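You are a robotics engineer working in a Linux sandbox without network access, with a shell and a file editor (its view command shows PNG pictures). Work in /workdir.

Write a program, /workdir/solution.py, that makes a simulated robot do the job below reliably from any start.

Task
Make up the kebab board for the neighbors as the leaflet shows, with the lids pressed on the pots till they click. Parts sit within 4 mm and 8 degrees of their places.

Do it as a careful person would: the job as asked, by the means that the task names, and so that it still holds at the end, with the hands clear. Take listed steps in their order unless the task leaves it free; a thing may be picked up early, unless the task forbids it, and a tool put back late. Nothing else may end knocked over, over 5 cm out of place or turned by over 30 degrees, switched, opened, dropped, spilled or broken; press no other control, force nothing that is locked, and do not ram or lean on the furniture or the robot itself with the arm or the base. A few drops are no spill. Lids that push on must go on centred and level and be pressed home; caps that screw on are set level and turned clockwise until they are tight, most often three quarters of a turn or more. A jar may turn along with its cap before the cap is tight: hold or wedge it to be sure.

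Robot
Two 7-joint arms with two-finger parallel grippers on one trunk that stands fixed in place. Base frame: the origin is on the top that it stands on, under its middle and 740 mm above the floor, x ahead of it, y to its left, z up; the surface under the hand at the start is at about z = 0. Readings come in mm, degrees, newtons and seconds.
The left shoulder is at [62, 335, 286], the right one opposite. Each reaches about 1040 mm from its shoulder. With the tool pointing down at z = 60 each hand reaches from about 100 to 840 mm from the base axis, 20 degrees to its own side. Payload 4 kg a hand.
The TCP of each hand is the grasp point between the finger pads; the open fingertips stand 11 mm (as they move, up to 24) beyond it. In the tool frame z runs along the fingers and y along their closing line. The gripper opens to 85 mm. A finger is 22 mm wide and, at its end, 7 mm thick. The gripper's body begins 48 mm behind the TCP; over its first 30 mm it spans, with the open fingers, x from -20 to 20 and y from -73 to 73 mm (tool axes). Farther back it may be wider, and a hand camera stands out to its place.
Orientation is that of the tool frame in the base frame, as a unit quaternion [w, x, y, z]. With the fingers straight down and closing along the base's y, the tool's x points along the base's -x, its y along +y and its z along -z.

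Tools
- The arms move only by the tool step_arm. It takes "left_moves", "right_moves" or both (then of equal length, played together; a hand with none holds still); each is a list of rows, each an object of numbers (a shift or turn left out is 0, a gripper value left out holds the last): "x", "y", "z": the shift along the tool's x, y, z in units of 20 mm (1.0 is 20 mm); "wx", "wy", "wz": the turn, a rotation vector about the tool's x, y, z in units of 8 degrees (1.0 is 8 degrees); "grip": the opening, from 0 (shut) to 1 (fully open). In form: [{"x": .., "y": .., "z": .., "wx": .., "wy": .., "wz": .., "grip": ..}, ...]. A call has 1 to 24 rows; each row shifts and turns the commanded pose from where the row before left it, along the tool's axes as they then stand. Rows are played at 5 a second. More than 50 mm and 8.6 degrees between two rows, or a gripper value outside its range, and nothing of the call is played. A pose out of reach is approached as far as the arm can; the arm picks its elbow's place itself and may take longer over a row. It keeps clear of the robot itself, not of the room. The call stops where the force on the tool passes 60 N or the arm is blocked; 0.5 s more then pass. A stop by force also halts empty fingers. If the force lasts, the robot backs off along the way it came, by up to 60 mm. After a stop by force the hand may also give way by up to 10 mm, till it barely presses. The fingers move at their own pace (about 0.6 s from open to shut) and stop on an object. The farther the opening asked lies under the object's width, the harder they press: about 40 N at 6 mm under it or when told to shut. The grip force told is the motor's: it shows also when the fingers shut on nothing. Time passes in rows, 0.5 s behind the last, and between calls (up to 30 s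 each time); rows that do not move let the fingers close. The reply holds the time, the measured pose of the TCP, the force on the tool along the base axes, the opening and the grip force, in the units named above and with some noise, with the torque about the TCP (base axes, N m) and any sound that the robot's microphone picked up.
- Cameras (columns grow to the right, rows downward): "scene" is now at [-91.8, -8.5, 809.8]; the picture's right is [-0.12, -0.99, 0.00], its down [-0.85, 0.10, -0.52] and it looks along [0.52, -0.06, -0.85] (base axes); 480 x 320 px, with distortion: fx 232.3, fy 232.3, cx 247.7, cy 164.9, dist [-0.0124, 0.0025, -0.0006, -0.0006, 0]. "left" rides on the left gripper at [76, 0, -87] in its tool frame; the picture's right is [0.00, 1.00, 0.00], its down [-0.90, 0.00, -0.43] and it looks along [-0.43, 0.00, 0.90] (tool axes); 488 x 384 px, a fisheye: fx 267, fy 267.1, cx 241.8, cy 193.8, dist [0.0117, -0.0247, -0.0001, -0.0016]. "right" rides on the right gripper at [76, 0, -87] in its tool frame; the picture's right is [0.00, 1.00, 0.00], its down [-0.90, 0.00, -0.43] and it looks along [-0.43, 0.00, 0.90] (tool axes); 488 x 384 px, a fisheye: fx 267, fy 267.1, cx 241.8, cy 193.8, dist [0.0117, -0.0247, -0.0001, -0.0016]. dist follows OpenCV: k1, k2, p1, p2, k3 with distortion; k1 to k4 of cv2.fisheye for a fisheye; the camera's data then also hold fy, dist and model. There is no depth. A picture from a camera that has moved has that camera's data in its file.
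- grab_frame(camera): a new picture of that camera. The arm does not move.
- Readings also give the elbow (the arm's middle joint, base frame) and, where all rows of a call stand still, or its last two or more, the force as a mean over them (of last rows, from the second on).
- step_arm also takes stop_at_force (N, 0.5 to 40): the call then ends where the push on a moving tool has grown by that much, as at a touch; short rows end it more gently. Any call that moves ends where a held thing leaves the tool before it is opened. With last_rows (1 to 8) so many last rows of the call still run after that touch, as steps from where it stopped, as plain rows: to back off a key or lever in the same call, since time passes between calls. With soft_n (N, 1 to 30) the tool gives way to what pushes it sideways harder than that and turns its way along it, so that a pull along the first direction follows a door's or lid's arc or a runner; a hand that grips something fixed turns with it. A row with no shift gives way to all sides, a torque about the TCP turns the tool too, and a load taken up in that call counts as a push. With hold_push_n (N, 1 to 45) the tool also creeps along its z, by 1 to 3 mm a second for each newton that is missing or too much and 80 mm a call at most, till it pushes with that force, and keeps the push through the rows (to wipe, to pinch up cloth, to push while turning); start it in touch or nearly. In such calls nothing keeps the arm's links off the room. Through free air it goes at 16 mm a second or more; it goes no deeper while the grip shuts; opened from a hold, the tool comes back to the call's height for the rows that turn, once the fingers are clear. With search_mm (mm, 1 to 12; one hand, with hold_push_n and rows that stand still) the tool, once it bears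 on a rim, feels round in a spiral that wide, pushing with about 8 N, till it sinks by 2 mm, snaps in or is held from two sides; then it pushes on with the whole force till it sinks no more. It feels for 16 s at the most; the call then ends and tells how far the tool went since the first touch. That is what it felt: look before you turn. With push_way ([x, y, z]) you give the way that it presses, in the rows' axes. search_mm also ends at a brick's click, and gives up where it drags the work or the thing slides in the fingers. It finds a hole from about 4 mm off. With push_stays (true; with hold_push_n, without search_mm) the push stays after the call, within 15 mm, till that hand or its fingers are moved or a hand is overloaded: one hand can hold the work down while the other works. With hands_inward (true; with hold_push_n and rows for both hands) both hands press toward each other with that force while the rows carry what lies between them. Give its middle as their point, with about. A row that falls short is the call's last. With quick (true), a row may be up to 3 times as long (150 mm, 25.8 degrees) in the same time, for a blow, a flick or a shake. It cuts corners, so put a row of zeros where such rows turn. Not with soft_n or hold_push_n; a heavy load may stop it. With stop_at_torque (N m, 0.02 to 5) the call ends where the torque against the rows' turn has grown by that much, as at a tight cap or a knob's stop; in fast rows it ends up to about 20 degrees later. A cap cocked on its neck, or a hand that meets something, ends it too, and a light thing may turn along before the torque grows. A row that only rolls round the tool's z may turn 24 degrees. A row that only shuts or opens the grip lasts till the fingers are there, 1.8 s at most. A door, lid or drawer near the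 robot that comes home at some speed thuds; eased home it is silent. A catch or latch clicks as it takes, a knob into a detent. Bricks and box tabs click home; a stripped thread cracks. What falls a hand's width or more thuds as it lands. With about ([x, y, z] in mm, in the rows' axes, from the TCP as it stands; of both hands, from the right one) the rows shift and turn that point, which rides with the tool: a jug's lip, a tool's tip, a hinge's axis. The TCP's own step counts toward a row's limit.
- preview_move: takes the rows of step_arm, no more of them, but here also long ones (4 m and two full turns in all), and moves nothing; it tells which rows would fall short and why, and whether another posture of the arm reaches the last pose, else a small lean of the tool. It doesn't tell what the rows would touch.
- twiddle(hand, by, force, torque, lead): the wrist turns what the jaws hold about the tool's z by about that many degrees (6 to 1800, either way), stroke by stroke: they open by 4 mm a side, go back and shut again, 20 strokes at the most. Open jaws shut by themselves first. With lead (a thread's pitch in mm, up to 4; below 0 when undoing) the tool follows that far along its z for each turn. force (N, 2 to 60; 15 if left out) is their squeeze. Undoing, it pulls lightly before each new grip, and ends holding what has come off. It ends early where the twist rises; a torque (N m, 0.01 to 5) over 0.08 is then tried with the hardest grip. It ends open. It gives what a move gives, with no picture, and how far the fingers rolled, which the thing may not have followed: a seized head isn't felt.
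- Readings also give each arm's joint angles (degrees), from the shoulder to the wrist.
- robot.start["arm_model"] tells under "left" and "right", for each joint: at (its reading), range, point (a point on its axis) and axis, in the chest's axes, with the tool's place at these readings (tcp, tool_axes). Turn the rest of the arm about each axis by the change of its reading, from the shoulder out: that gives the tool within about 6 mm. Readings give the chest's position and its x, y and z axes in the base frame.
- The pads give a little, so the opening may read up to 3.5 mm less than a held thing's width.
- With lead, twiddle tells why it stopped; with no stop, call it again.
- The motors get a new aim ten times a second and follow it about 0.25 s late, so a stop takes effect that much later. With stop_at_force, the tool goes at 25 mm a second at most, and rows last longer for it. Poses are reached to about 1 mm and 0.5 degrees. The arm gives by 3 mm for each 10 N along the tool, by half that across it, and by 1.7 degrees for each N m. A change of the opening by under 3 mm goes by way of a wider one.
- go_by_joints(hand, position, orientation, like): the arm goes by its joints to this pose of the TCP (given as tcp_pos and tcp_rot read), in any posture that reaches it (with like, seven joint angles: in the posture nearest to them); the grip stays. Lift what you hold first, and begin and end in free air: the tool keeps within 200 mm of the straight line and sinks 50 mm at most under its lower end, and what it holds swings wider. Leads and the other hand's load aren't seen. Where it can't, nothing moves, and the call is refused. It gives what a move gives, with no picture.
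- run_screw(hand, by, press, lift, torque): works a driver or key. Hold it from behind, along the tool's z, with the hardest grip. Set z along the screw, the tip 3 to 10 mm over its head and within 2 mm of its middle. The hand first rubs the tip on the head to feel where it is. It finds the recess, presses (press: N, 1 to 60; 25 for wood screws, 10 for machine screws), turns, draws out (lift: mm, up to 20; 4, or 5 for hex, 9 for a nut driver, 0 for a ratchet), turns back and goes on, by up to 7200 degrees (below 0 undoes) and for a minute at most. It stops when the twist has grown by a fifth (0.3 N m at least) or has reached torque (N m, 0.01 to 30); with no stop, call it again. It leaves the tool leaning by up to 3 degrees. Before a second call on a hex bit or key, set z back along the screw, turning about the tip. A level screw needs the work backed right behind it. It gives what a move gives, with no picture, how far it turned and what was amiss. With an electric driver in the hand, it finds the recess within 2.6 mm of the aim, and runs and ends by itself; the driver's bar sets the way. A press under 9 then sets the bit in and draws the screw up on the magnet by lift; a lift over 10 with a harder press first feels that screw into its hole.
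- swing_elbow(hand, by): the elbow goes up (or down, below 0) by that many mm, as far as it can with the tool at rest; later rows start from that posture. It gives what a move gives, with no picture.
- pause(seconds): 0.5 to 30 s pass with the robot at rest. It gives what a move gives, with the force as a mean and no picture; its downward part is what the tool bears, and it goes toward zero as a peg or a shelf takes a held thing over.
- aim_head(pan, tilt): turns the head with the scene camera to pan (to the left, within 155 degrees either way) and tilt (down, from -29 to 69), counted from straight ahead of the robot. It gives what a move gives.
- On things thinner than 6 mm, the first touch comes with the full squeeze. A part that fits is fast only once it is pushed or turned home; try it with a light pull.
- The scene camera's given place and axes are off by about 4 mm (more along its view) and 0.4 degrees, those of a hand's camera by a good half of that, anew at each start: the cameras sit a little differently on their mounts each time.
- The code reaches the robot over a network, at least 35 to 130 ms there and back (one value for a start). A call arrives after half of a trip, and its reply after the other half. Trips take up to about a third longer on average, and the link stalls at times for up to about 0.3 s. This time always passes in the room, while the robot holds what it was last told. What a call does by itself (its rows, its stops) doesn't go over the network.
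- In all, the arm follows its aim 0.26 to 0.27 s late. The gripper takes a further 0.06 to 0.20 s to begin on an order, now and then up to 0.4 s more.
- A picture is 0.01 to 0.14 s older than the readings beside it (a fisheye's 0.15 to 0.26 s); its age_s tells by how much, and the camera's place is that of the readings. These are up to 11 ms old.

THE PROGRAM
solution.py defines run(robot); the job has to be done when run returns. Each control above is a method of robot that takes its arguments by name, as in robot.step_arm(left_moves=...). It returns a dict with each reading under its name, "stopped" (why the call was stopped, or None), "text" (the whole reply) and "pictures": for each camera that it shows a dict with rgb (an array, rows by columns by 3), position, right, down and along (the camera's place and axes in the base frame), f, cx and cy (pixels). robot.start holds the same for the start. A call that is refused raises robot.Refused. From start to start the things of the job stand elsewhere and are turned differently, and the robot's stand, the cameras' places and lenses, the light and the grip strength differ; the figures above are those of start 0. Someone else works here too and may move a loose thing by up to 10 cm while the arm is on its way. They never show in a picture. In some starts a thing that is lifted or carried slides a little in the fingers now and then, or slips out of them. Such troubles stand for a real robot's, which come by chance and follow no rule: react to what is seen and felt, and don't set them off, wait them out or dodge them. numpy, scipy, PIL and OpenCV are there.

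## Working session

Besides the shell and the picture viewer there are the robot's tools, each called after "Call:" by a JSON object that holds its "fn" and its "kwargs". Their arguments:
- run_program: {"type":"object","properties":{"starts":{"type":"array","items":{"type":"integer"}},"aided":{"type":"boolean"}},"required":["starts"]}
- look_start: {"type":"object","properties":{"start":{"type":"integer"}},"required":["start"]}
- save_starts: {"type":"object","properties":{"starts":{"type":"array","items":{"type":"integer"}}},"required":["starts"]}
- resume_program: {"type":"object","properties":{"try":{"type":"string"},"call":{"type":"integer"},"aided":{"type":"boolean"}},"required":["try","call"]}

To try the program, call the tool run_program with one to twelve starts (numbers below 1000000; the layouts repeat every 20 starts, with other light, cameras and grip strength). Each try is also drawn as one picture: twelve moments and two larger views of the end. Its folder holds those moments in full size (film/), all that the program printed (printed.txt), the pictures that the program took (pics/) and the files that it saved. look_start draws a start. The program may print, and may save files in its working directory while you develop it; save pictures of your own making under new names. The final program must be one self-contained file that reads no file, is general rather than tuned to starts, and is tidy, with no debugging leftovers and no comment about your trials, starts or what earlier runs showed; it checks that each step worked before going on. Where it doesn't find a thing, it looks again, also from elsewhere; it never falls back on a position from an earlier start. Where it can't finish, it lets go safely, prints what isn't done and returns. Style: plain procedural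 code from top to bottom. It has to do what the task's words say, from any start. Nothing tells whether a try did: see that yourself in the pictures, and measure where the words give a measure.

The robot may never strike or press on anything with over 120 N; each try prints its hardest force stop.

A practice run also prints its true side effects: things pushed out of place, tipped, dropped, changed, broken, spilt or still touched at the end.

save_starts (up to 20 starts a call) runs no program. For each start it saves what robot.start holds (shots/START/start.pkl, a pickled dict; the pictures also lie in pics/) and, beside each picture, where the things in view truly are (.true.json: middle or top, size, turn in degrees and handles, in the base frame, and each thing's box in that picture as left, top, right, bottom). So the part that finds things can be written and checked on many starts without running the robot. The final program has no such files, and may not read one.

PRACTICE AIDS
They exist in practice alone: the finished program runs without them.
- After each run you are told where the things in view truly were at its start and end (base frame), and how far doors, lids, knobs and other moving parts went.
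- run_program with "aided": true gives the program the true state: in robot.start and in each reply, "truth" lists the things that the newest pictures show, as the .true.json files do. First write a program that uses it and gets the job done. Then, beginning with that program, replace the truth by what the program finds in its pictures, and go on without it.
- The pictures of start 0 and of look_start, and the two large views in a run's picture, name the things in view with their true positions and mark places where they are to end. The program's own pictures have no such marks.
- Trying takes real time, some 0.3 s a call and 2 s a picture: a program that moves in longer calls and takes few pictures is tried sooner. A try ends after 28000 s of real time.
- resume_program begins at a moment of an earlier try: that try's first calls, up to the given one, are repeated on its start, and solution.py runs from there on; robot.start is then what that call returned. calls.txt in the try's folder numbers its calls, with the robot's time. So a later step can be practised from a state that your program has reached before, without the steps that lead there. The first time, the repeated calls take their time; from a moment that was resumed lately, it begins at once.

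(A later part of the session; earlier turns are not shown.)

View /workdir/out/sheet_scene_0.png

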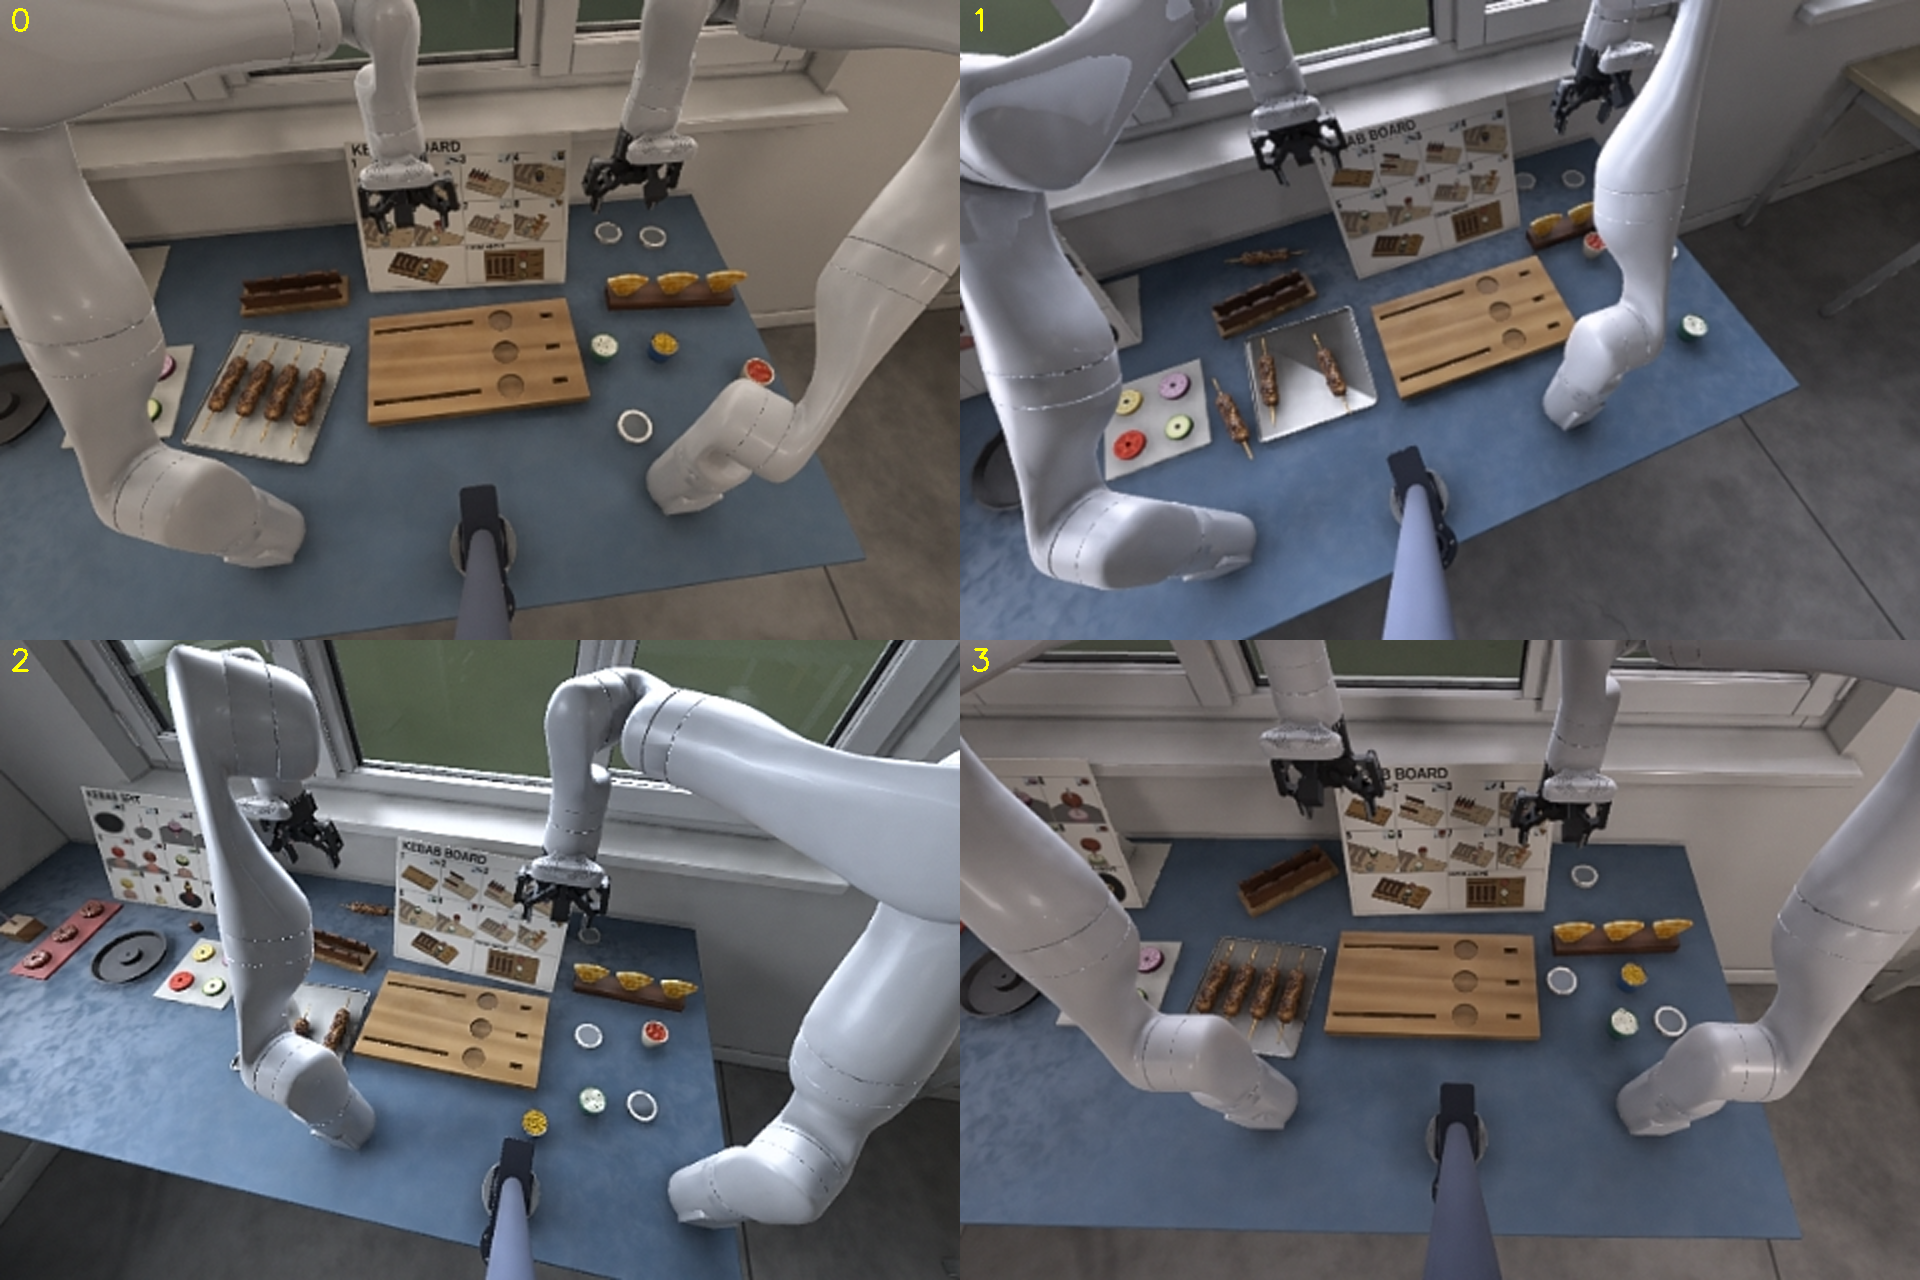

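View /workdir/out/sheet_left_0.png

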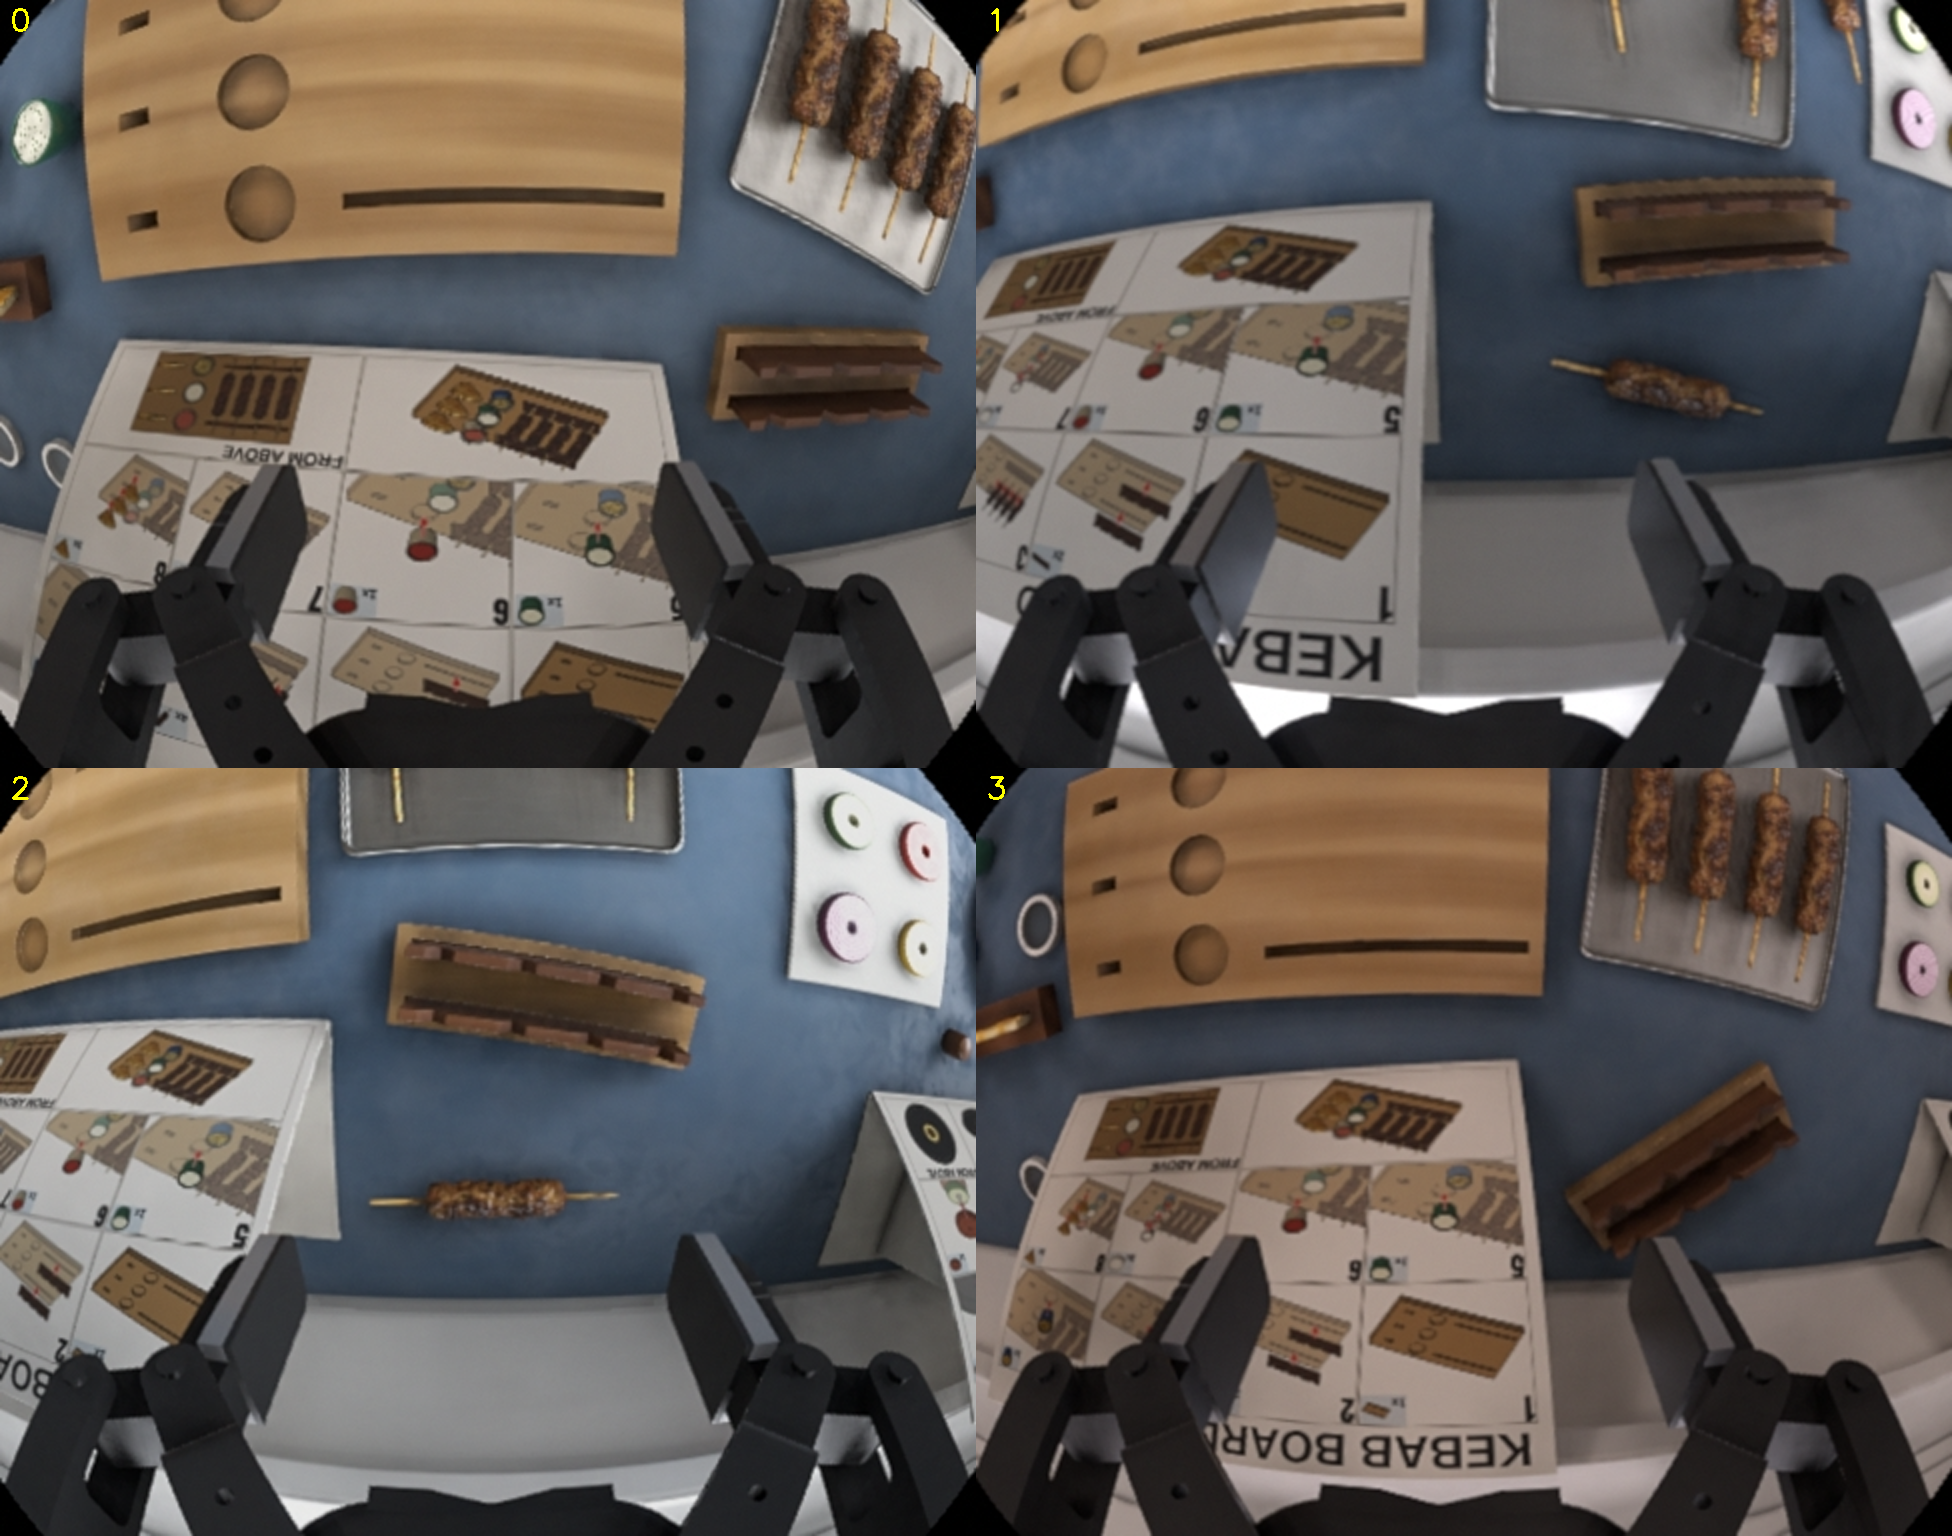

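View /workdir/out/sheet_scene_1.png

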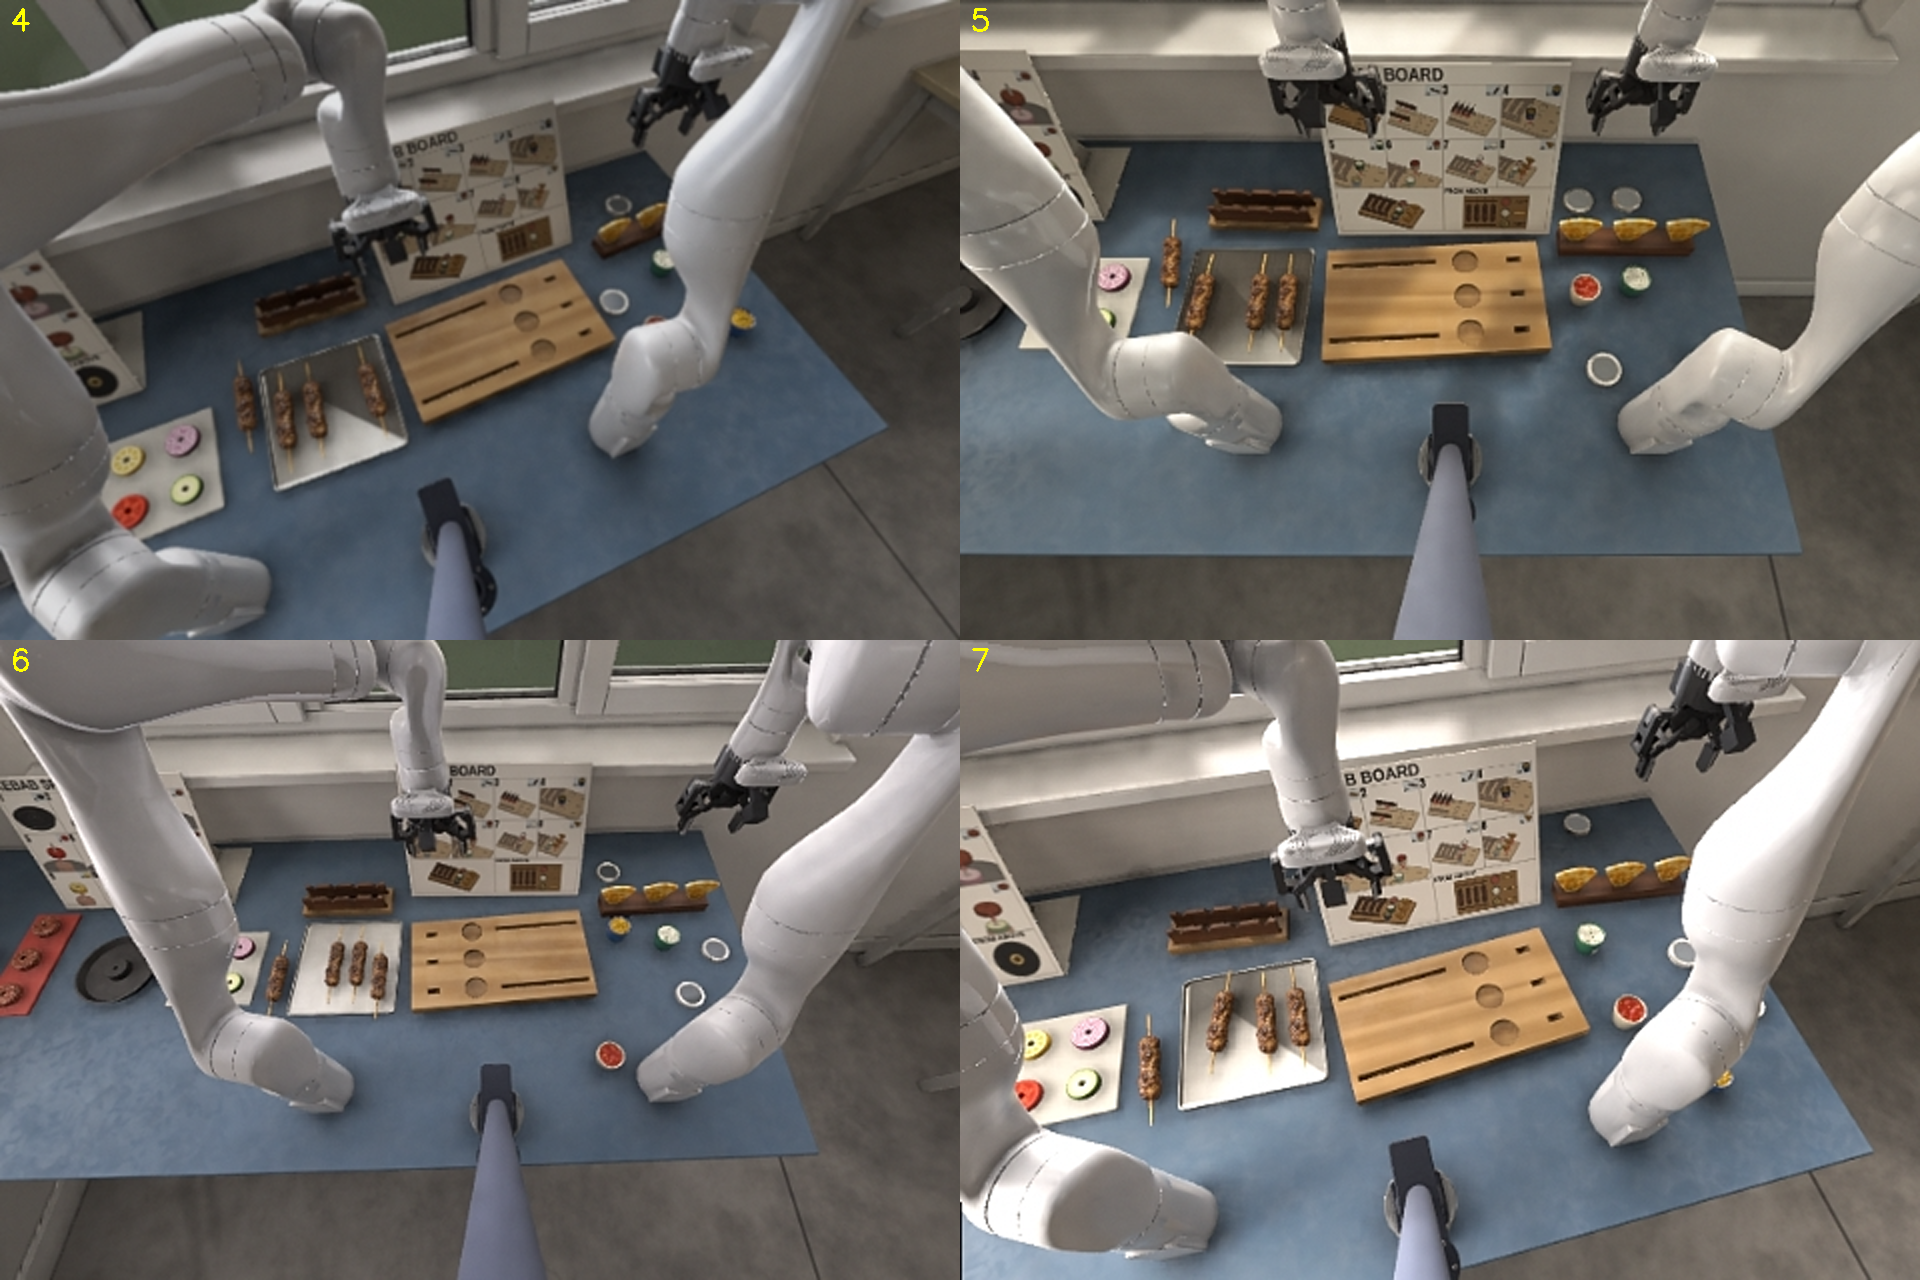

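View /workdir/out/sheet_right_0.png

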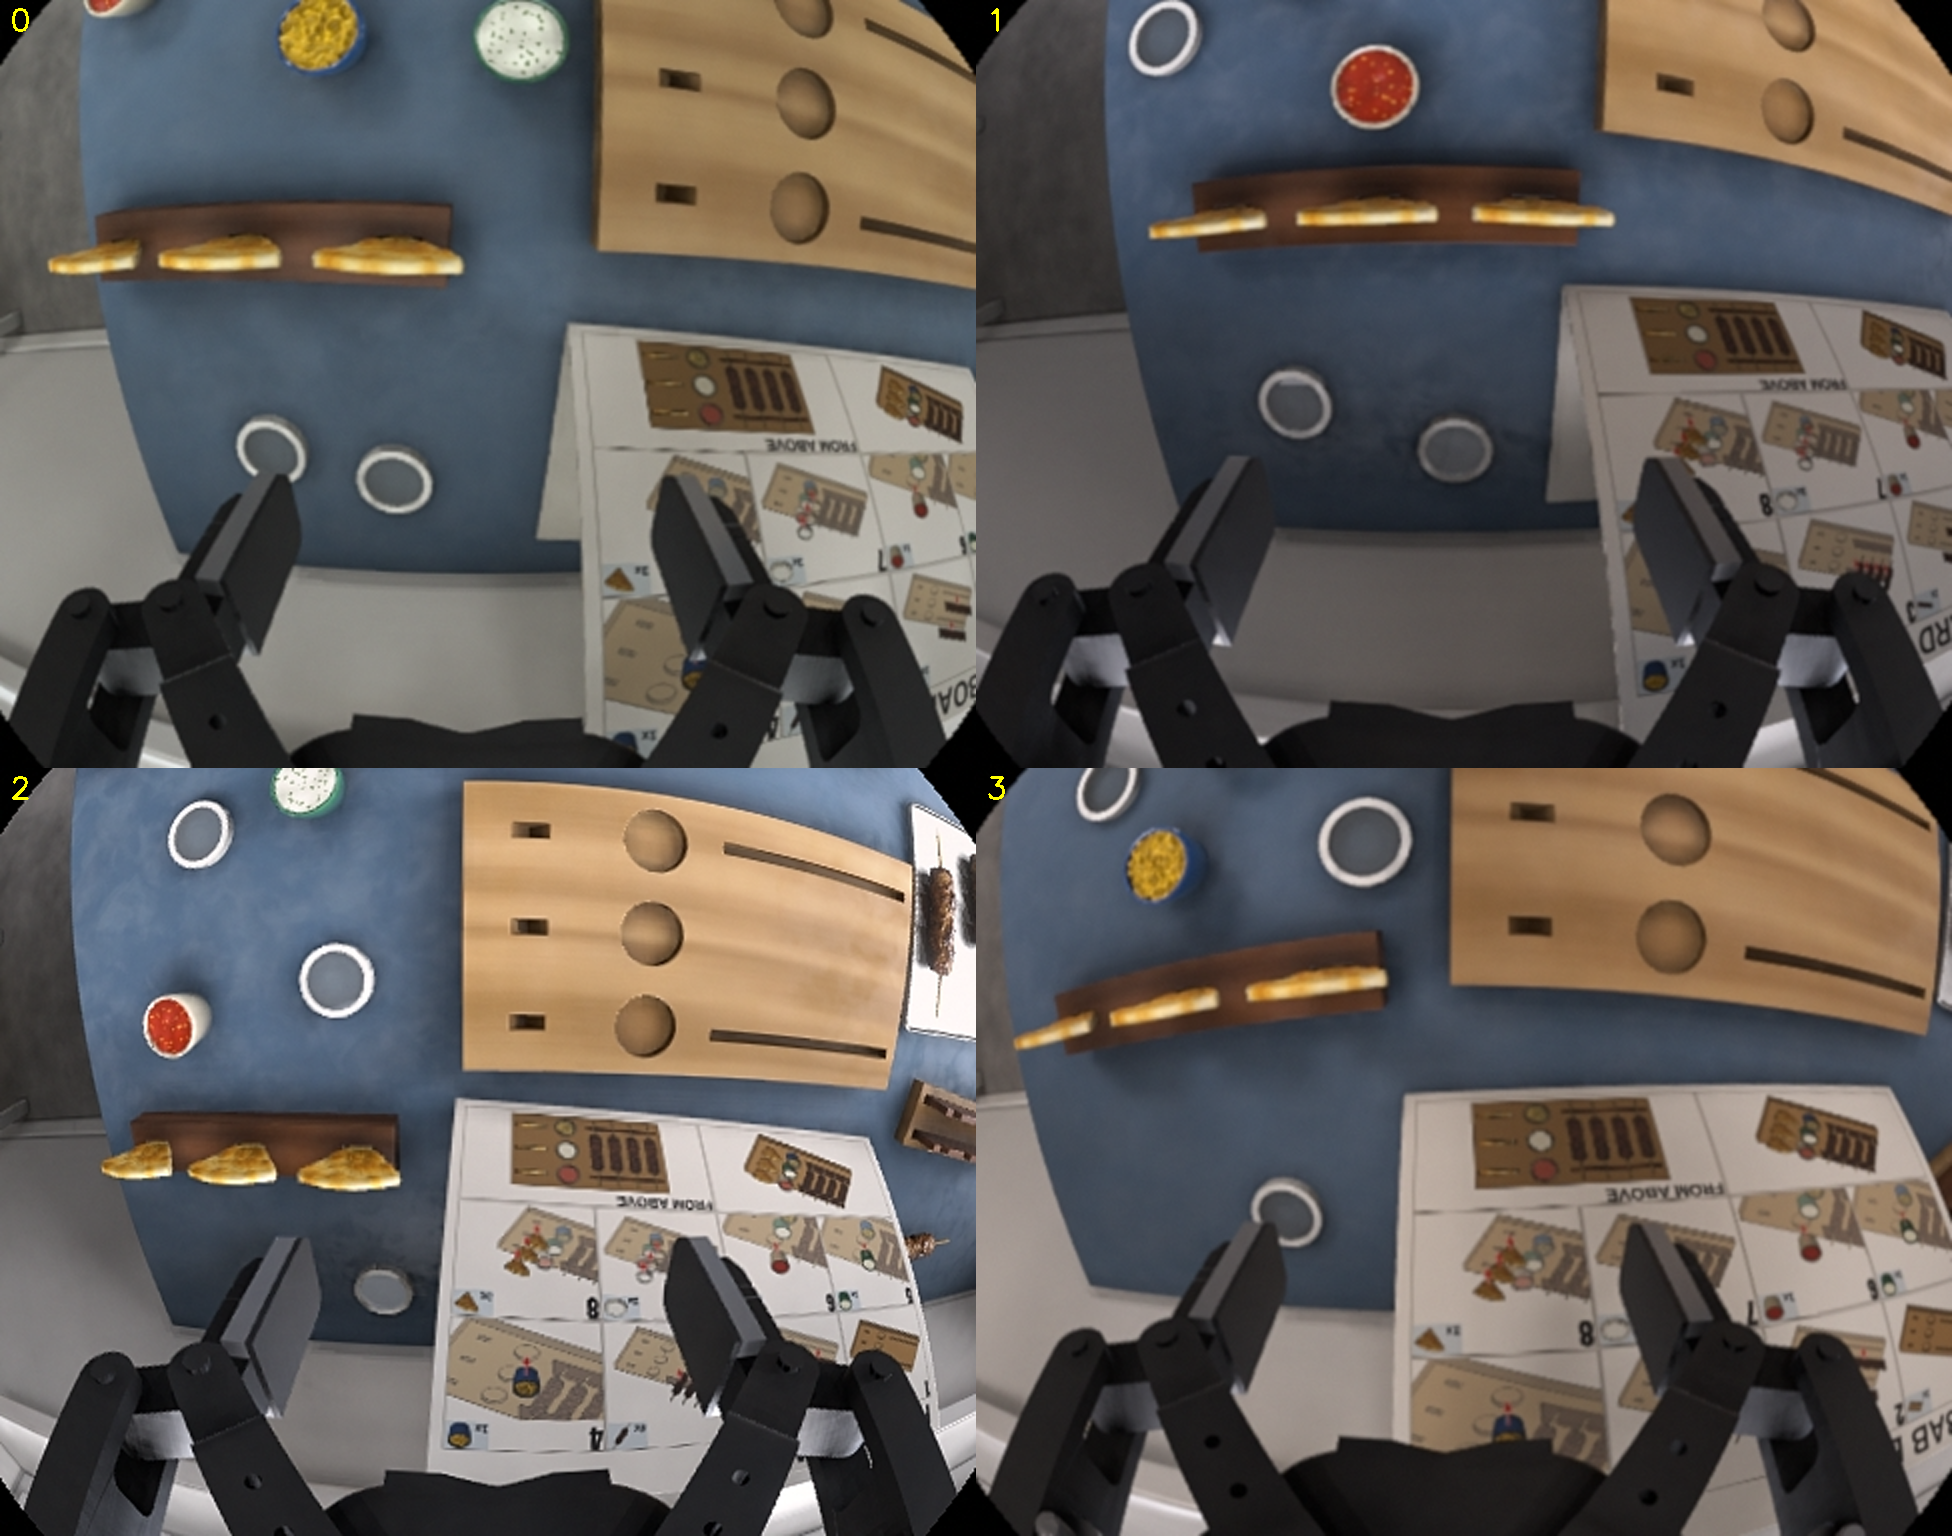

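```bash
cd /workdir; cat > dev/base.py <<'E'
import numpy as np, cv2, pickle, os
from scipy.spatial.transform import Rotation as Rot
S={}
def quatR(q): return Rot.from_quat([q[1],q[2],q[3],q[0]]).as_matrix()
def note(r):
    S['r']=r; return r
def pose(h):
    r=S['r']; return np.array(r[h+'_tcp_pos'],float),quatR(r[h+'_tcp_rot'])
def down(yaw=0,tilt=0):
    R=np.array([[-1,0,0],[0,1,0],[0,0,-1.]])
    return Rot.from_euler('z',yaw,degrees=True).as_matrix()@Rot.from_euler('y',-tilt,degrees=True).as_matrix()@R
def rows_to(p0,R0,p1,R1,step=40,turn=8,grip=None):
    rv=Rot.from_matrix(R0.T@R1).as_rotvec()
    n=max(1,int(np.ceil(np.linalg.norm(p1-p0)/step)),int(np.ceil(np.degrees(np.linalg.norm(rv))/turn)))
    rows=[];R=R0
    for i in range(n):
        d=R.T@(p1-p0)/n/20; w=np.degrees(rv)/n/8
        row=dict(x=d[0],y=d[1],z=d[2],wx=w[0],wy=w[1],wz=w[2])
        row={k:float(v) for k,v in row.items()}
        if grip is not None: row['grip']=grip
        rows.append(row); R=R@Rot.from_rotvec(rv/n).as_matrix()
    return rows
def move(h,p,R=None,step=40,grip=None,**kw):
    p0,R0=pose(h)
    if R is None: R=R0
    rows=rows_to(p0,R0,np.array(p,float),R,step=step,grip=grip)
    for i in range(0,len(rows),24):
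        r=note(S['robot'].step_arm(**{h+'_moves':rows[i:i+24]},**kw))
        if r['stopped']: print('stopped',r['stopped']); break
    p1,R1=pose(h)
    print(h,'t',r['t'],'to',np.round(p,1),'err',np.round(p1-p,1),np.round(np.degrees(Rot.from_matrix(R1@R.T).as_rotvec()),2),r[h+'_joint angles'],'F',r[h+'_ft_force'],'gap',r[h+'_finger_gap'],list(r.get('pictures',{})))
    return r
def snap(cam,name):
    r=S['robot'].grab_frame(camera=cam)
    pic=r['pictures'][cam]
    pickle.dump(dict(pic=pic,truth=r.get('truth'),r={k:v for k,v in S['r'].items() if k!='pictures'}),open(name+'.pkl','wb'))
    return pic
E
cat dev/base.py > solution.py; cat >> solution.py <<'E'
def run(robot):
    S['robot']=robot; note(robot.start)
    print(os.getcwd(), os.path.exists('/workdir/dev/base.py'))
    print(robot.start['truth'])
    r=move('left',[400,60,300]); print(r['text']); print(r.keys())
    r=robot.grab_frame(camera='left'); print(r['text'],r.keys())
    move('right',[400,-400,300])
    i=0
    for (x,z,t) in [(380,260,35),(420,150,25),(450,210,30)]:
        for y in [90,-10,-110]:
            move('left',[x,y,z],down(0,t))
            note(robot.pause(seconds=0.5))
            snap('left','leaf%d'%i); i+=1
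    move('left',[380,100,300],down(0,0))
    print(robot.preview_move(left_moves=[dict(x=15,y=10,z=13)]))
    print(robot.preview_move(left_moves=[dict(wz=-20)]))
    print(robot.preview_move(left_moves=[dict(wz=20)]))
    print(robot.preview_move(left_moves=[dict(y=-10),dict(y=-20),dict(y=-20)]))
    r=robot.aim_head(pan=0,tilt=60); print(r['text'],r.keys(),list(r['pictures']))
E
```

```text
(no output)
```

Call:
{"fn": "run_program", "kwargs": {"starts": [0], "aided": true}}

```text
start 0: the program ran to its end; ended at 32 s after 36 calls; force stops 0; side effects: none; picture: runs/003_start0/film.png
truly, at the start (base frame, mm): serving board middle [334.0, -17.0, 14.0], turned -89.0 degrees; skewer rest middle [509.0, 342.0, 31.0], turned -88.0 degrees; skewer rest middle [549.0, 343.0, 31.0], turned -88.0 degrees; lamb kebab middle [334.0, 445.0, 17.0], turned -18.0 degrees; lamb kebab middle [319.0, 395.0, 17.0], turned -17.0 degrees; lamb kebab middle [304.0, 344.0, 17.0], turned -15.0 degrees; lamb kebab middle [290.0, 293.0, 17.0], turned -14.0 degrees; rice pot middle [309.0, -379.0, 21.0], turned -59.0 degrees; toasted pita middle [443.0, -337.0, 47.0], turned -94.0 degrees; tzatziki pot middle [320.0, -265.0, 21.0], turned 80.0 degrees; toasted pita middle [436.0, -437.0, 47.0], turned -94.0 degrees; harissa pot middle [230.0, -535.0, 21.0], turned 30.0 degrees; toasted pita middle [429.0, -537.0, 47.0], turned -94.0 degrees; pot lid middle [604.0, -454.0, 5.0], turned 135.0 degrees; pot lid middle [629.0, -356.0, 5.0], turned -111.0 degrees; pot lid middle [166.0, -290.0, 5.0], turned 64.0 degrees
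truly, at the end (base frame, mm): serving board middle [334.0, -17.0, 14.0], turned -89.0 degrees; skewer rest middle [509.0, 342.0, 31.0], turned -88.0 degrees; skewer rest middle [549.0, 343.0, 31.0], turned -88.0 degrees; lamb kebab middle [334.0, 445.0, 17.0], turned -18.0 degrees; lamb kebab middle [319.0, 395.0, 17.0], turned -17.0 degrees; lamb kebab middle [304.0, 344.0, 17.0], turned -15.0 degrees; lamb kebab middle [290.0, 293.0, 17.0], turned -14.0 degrees; rice pot middle [309.0, -379.0, 21.0], turned -59.0 degrees; toasted pita middle [443.0, -337.0, 47.0], turned -94.0 degrees; tzatziki pot middle [320.0, -265.0, 21.0], turned 80.0 degrees; toasted pita middle [436.0, -437.0, 47.0], turned -94.0 degrees; harissa pot middle [230.0, -535.0, 21.0], turned 30.0 degrees; toasted pita middle [429.0, -537.0, 47.0], turned -94.0 degrees; pot lid middle [604.0, -454.0, 5.0], turned 135.0 degrees; pot lid middle [629.0, -356.0, 5.0], turned -111.0 degrees; pot lid middle [166.0, -290.0, 5.0], turned 64.0 degrees
p_z': [4.0, 31.0]}, {'name': 'lamb kebab', 'centre': [290.0, 293.0, 17.0], 'size': [200.0, 30.0, 27.0], 'yaw': -14.0, 'tilt': 0, 'foot_top_z': [4.0, 31.0]}, {'name': 'rice pot', 'centre': [309.0, -379.0, 21.0], 'size': [53.0, 53.0, 42.0], 'yaw': -59.0, 'tilt': 0, 'foot_top_z': [0.0, 42.0]}, {'name': 'toasted pita', 'centre': [443.0, -337.0, 47.0], 'size': [76.0, 9.0, 75.0], 'yaw': -94.0, 'tilt': 0, 'foot_top_z': [10.0, 85.0]}, {'name': 'tzatziki pot', 'centre': [320.0, -265.0, 21.0], 'size': [53.0, 53.0, 42.0], 'yaw': 80.0, 'tilt': 0, 'foot_top_z': [0.0, 42.0]}, {'name': 'toasted pita', 'centre': [436.0, -437.0, 47.0], 'size': [76.0, 9.0, 75.0], 'yaw': -94.0, 'tilt': 0, 'foot_top_z': [10.0, 85.0]}, {'name': 'harissa pot', 'centre': [230.0, -535.0, 21.0], 'size':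 [53.0, 53.0, 42.0], 'yaw': 30.0, 'tilt': 0, 'foot_top_z': [0.0, 42.0]}, {'name': 'toasted pita', 'centre': [429.0, -537.0, 47.0], 'size': [76.0, 9.0, 75.0], 'yaw': -94.0, 'tilt': 0, 'foot_top_z': [10.0, 85.0]}, {'name': 'pot lid', 'centre': [604.0, -454.0, 5.0], 'size': [59.0, 58.0, 10.0], 'yaw': 135.0, 'tilt': 0, 'foot_top_z': [0.0, 10.0]}, {'name': 'pot lid', 'centre': [629.0, -356.0, 5.0], 'size': [59.0, 58.0, 10.0], 'yaw': -111.0, 'tilt': 0, 'foot_top_z': [0.0, 10.0]}, {'name': 'pot lid', 'centre': [166.0, -290.0, 5.0], 'size': [59.0, 58.0, 10.0], 'yaw': 64.0, 'tilt': 0, 'foot_top_z': [0.0, 10.0]}], 'pictures': {}}
t: 31.9
left_tcp_pos: [380.2, 98.6, 298.0]
left_tcp_rot: [-0.001, -0.001, 1.0, -0.002]
left_ft_force: [-0.7, -0.7, 0.3]
left_torque: [0.01, 0.05, 0.02]
left_finger_gap: 85.2
left_grip_force: 0.0
left_joint angles: [11.2, 15.5, -31.5, 92.7, 8.1, 74.2, 135.8]
left_elbow: [167.6, 315.3, 693.0]
right_tcp_pos: [401.3, -400.0, 299.0]
right_tcp_rot: [0.0, 0.0, 1.0, 0.0]
right_ft_force: [0.3, -0.1, -0.9]
right_torque: [-0.02, 0.0, 0.02]
right_finger_gap: 85.4
right_grip_force: 0.1
right_joint angles: [-68.8, 39.9, -99.1, 99.5, 39.3, 88.4, 145.8]
right_elbow: [143.7, -582.9, 614.9]
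chest position: [-0.1, 0.1, 285.9]
chest axes: [[1.0, 0.0, 0.0], [0.0, 1.0, 0.0], [0.0, 0.0, 1.0]]
head pan, tilt: [-0.1, 60.0] dict_keys(['stopped', 'text', 't', 'left_tcp_pos', 'left_tcp_rot', 'left_ft_force', 'left_torque', 'left_finger_gap', 'left_grip_force', 'left_joint angles', 'left_elbow', 'right_tcp_pos', 'right_tcp_rot', 'right_ft_force', 'right_torque', 'right_finger_gap', 'right_grip_force', 'right_joint angles', 'right_elbow', 'chest position', 'chest axes', 'head pan, tilt', 'truth', 'pictures']) []
```

```bash
cd /workdir; ls runs/003_start0 runs/003_start0/pics | head -60; ls; sed -e "s/'truth': \[.*\], 'pictures'/TRUTH/" runs/003_start0/printed.txt | cut -c1-900 | grep -v "^right_\|^chest\|^head"; head -20 runs/003_start0/calls.txt | cut -c1-200
```

```text
runs/003_start0:
calls.txt
film
film.png
leaf0.pkl
leaf1.pkl
leaf2.pkl
leaf3.pkl
leaf4.pkl
leaf5.pkl
leaf6.pkl
leaf7.pkl
leaf8.pkl
pics
printed.txt
solution.py

runs/003_start0/pics:
000_left.json
000_left.png
000_right.json
000_right.png
000_scene.json
000_scene.png
002_left.json
002_left.png
007_left.json
007_left.png
010_left.json
010_left.png
014_left.json
014_left.png
017_left.json
017_left.png
021_left.json
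021_left.png
024_left.json
024_left.png
028_left.json
028_left.png
031_left.json
031_left.png
035_left.json
035_left.png
dev
out
pics
runs
shots
solution.py
start0
/workdir/runs/003_start0 True
[{'name': 'serving board', 'centre': [334.0, -17.0, 14.0], 'size': [400.0, 220.0, 28.0], 'yaw': -89.0, 'tilt': 0, 'foot_top_z': [0.0, 28.0]}, {'name': 'skewer rest', 'centre': [509.0, 342.0, 31.0], 'size': [192.0, 8.0, 46.0], 'yaw': -88.0, 'tilt': 0, 'foot_top_z': [8.0, 54.0]}, {'name': 'skewer rest', 'centre': [549.0, 343.0, 31.0], 'size': [192.0, 8.0, 46.0], 'yaw': -88.0, 'tilt': 0, 'foot_top_z': [8.0, 54.0]}, {'name': 'lamb kebab', 'centre': [334.0, 445.0, 17.0], 'size': [200.0, 30.0, 27.0], 'yaw': -18.0, 'tilt': 0, 'foot_top_z': [4.0, 31.0]}, {'name': 'lamb kebab', 'centre': [319.0, 395.0, 17.0], 'size': [200.0, 30.0, 27.0], 'yaw': -17.0, 'tilt': 0, 'foot_top_z': [4.0, 31.0]}, {'name': 'lamb kebab', 'centre': [304.0, 344.0, 17.0], 'size': [200.0, 30.0, 27.0], 'yaw': -15.0, 'tilt': 0, 'foot_top_z': [4.0, 31.0]}, {'name': 'lamb kebab', 'centre': [290.0, 293.0, 17.0], 'size': [200.0, 30
left t 1.0 to [400  60 300] err [-0.6 -0.2 -0.1] [ 0.   -0.23  0.  ] [21.1, 19.7, -24.5, 85.7, 8.4, 76.2, 133.6] F [-0.2, 0.1, -0.1] gap 85.2 []
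t: 1.0
left_tcp_pos: [399.4, 59.8, 299.9]
left_tcp_rot: [0.002, 0.0, 1.0, 0.0]
left_ft_force: [-0.2, 0.1, -0.1]
left_torque: [0.0, -0.02, 0.02]
left_finger_gap: 85.2
left_grip_force: 0.2
left_joint angles: [21.1, 19.7, -24.5, 85.7, 8.4, 76.2, 133.6]
left_elbow: [188.3, 286.6, 682.5]
left joints allow a turn about the tool's z of: [90.0, -330.0]
dict_keys(['stopped', 'text', 't', 'left_tcp_pos', 'left_tcp_rot', 'left_ft_force', 'left_torque', 'left_finger_gap', 'left_grip_force', 'left_joint angles', 'left_elbow', 'right_tcp_pos', 'right_tcp_rot', 'right_ft_force', 'right_torque', 'right_finger_gap', 'right_grip_force', 'right_joint angles', 'right_elbow', "left joints allow a turn about the tool's z of", 'chest position', 'chest axes', 'head pan, tilt', 'truth', 'pictures'])
taken dict_keys(['stopped', 'text', 'taken', 'truth', 'pictures'])
right t 2.6 to [ 400 -400  300] err [ 1.  -0.4 -1.1] [ 0.   -0.11 -0.  ] [-69.0, 39.9, -99.2, 99.5, 39.3, 88.4, 145.8] F [0.3, -0.1, 0.0] gap 85.4 []
left t 4.4 to [380  90 260] err [-0.1  0.1 -0.1] [0.04 0.09 0.25] [43.7, 4.9, -16.5, 122.8, 47.8, 44.3, 87.0] F [-0.2, -0.1, -0.1] gap 85.2 []
left t 6.9 to [380 -10 260] err [-0.2  0.5  0.6] [ 0.03 -0.28 -0.11] [51.5, 16.4, -19.8, 109.1, 50.1, 53.8, 79.9] F [-0.5, 0.0, 0.6] gap 85.2 []
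left t 9.4 to [ 380 -110  260] err [-0.8 -0.8  0. ] [ 0.   -0.17  0.  ] [59.5, 27.8, -18.8, 91.6, 49.6, 62.5, 80.0] F [0.1, 0.4, -0.2] gap 85.2 []
left t 12.5 to [420  90 150] err [-0.4  1.6  0.7] [-0.02 -0.07  0.11] [34.1, 20.6, -15.1, 123.0, 52.9, 29.8, 87.4] F [0.0, 0.0, 0.2] gap 85.2 []
left t 14.9 to [420 -10 150] err [ 0.3 -0.9 -1. ] [ 0.19  0.63 -0.31] [42.4, 29.3, -18.6, 108.1, 48.8, 40.9, 85.6] F [-0.3, -0.1, 0.4] gap 85.2 []
left t 17.3 to [ 420 -110  150] err [ 0.5 -0.9 -0.7] [0.2  0.04 0.16] [51.0, 38.3, -18.4, 90.9, 45.8, 50.8, 85.8] F [0.4, -0.1, 0.3] gap 85.2 []
left t 21.0 to [450  90 210] err [-0.4 -0.5  0.2] [ 0.11 -0.13  0.03] [32.0, 15.7, -16.7, 117.9, 49.1, 35.8, 94.8] F [-0.4, 0.1, -0.6] gap 85.2 []
left t 24.2 to [450 -10 210] err [ 1.1 -0.3  0.7] [-0.22 -0.02 -0.06] [41.3, 24.7, -18.8, 104.3, 48.9, 45.6, 89.2] F [-0.5, 0.4, 0.1] gap 85.2 []
left t 26.6 to [ 450 -110  210] err [-1.9  1.4 -0.2] [-0.03  0.09  0.11] [50.6, 34.2, -18.0, 87.7, 46.8, 55.2, 89.1] F [-0.1, -0.2, 0.2] gap 85.2 []
left t 30.4 to [380 100 300] err [ 0.2 -1.4 -2.1] [-0.11  0.11  0.11] [11.2, 15.5, -31.5, 92.6, 8.1, 74.2, 135.8] F [0.4, 0.3, 0.5] gap 85.2 []
{'stopped': None, 'text': 'left hand would fall short: row 1 (row 1: joint 4 at its end (1 is at the shoulder); short by 172.0 mm and 0.0 degrees; no clear posture reaches the last pose from here)', 'left hand would fall short': 'row 1 (row 1: joint 4 at its end (1 is at the shoulder); short by 172.0 mm and 0.0 degrees; no clear posture reaches the last pose from here)', TRUTH: {}}
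{'stopped': None, 'text': 'every row is in reach', 'every row is in reach': '', TRUTH: {}}
{'stopped': None, 'text': 'left hand would fall short: row 1 (row 1: joint 6, 7 at its end (1 is at the shoulder); short by 2.0 mm and 62.0 degrees; another posture of the arm reaches the last pose)', 'left hand would fall short': 'row 1 (row 1: joint 6, 7 at its end (1 is at the shoulder); short by 2.0 mm and 62.0 degrees; another posture of the arm reaches the last pose)', TRUTH: {}}
{'stopped': None, 'text': 'left hand would fall short: row 2, 3 (row 2: joint 4 at its end (1 is at the shoulder); short by 251.0 mm and 0.0 degrees; no clear posture reaches the last pose from here)', 'left hand would fall short': 'row 2, 3 (row 2: joint 4 at its end (1 is at the shoulder); short by 251.0 mm and 0.0 degrees; no clear posture reaches the last pose from here)', TRUTH: {}}
t: 31.9
left_tcp_pos: [380.2, 98.6, 298.0]
left_tcp_rot: [-0.001, -0.001, 1.0, -0.002]
left_ft_force: [-0.7, -0.7, 0.3]
left_torque: [0.01, 0.05, 0.02]
left_finger_gap: 85.2
left_grip_force: 0.0
left_joint angles: [11.2, 15.5, -31.5, 92.7, 8.1, 74.2, 135.8]
left_elbow: [167.6, 315.3, 693.0]
1 1.0 s step_arm
2 1.1 s grab_frame
3 2.6 s step_arm
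4 4.4 s step_arm
5 5.5 s pause
6 5.5 s grab_frame
7 6.9 s step_arm
8 8.0 s pause
9 8.1 s grab_frame
10 9.4 s step_arm
11 10.5 s pause
12 10.6 s grab_frame
13 12.5 s step_arm
14 13.6 s pause
15 13.7 s grab_frame
16 14.9 s step_arm
17 16.0 s pause
18 16.1 s grab_frame
19 17.3 s step_arm
20 18.4 s pause
```

```bash
cd /workdir; cat > dev/cam.py <<'E'
import numpy as np, cv2
def project(pic,P):
    P=np.asarray(P,float); d=P-np.asarray(pic['position'])
    x=d@np.asarray(pic['right']); y=d@np.asarray(pic['down']); z=d@np.asarray(pic['along'])
    k=pic['dist']
    if pic['model']=='fisheye':
        r=np.hypot(x,y)+1e-9; t=np.arctan2(r,z); t2=t*t
        s=t*(1+t2*(k[0]+t2*(k[1]+t2*(k[2]+t2*k[3]))))/r
        s=np.where(t>1.4,1e3,s)
        u,v=x*s,y*s
    else:
        z=np.maximum(z,1e-3); x=x/z;y=y/z;r2=x*x+y*y
        s=1+r2*(k[0]+r2*(k[1]+r2*k[4]))
        u=x*s+2*k[2]*x*y+k[3]*(r2+2*x*x); v=y*s+k[2]*(r2+2*y*y)+2*k[3]*x*y
    return np.stack([pic['cx']+pic['f']*u,pic['cy']+pic['fy']*v],-1)
def rays(pic,uv):
    uv=np.asarray(uv,float); k=pic['dist']
    u=(uv[...,0]-pic['cx'])/pic['f']; v=(uv[...,1]-pic['cy'])/pic['fy']
    if pic['model']=='fisheye':
        rd=np.hypot(u,v)+1e-9; t=rd.copy()
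        for _ in range(10):
            t2=t*t; t=rd/(1+t2*(k[0]+t2*(k[1]+t2*(k[2]+t2*k[3]))))
        x,y,z=u/rd*np.sin(t),v/rd*np.sin(t),np.cos(t)
    else:
        x,y=u.copy(),v.copy()
        for _ in range(10):
            r2=x*x+y*y; s=1+r2*(k[0]+r2*(k[1]+r2*k[4]))
            x,y=(u-2*k[2]*x*y-k[3]*(r2+2*x*x))/s,(v-k[2]*(r2+2*y*y)-2*k[3]*x*y)/s
        z=np.ones_like(x)
    d=x[...,None]*np.asarray(pic['right'])+y[...,None]*np.asarray(pic['down'])+z[...,None]*np.asarray(pic['along'])
    return d/np.linalg.norm(d,axis=-1,keepdims=True)
def onplane(pic,uv,z):
    d=rays(pic,uv); o=np.asarray(pic['position'])
    return o+d*((z-o[2])/d[...,2])[...,None]
def plane_view(pic,o,ex,ey,nx,ny,res):
    i,j=np.meshgrid(np.arange(nx),np.arange(ny))
    P=np.asarray(o,float)+res*(i[...,None]*np.asarray(ex,float)+j[...,None]*np.asarray(ey,float))
    uv=project(pic,P).astype(np.float32)
    return cv2.remap(pic['rgb'],uv[...,0],uv[...,1],cv2.INTER_CUBIC)
E
python3 -c "
import pickle,cv2,numpy as np
ims=[cv2.resize(pickle.load(open(f'runs/003_start0/leaf{i}.pkl','rb'))['pic']['rgb'][::-1,::-1,::-1],None,fx=2,fy=2,interpolation=cv2.INTER_CUBIC) for i in (3,5,6,8)]
cv2.imwrite('out/a.png',np.vstack([np.hstack(ims[:2]),np.hstack(ims[2:])]))"
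```

```text
(no output)
```

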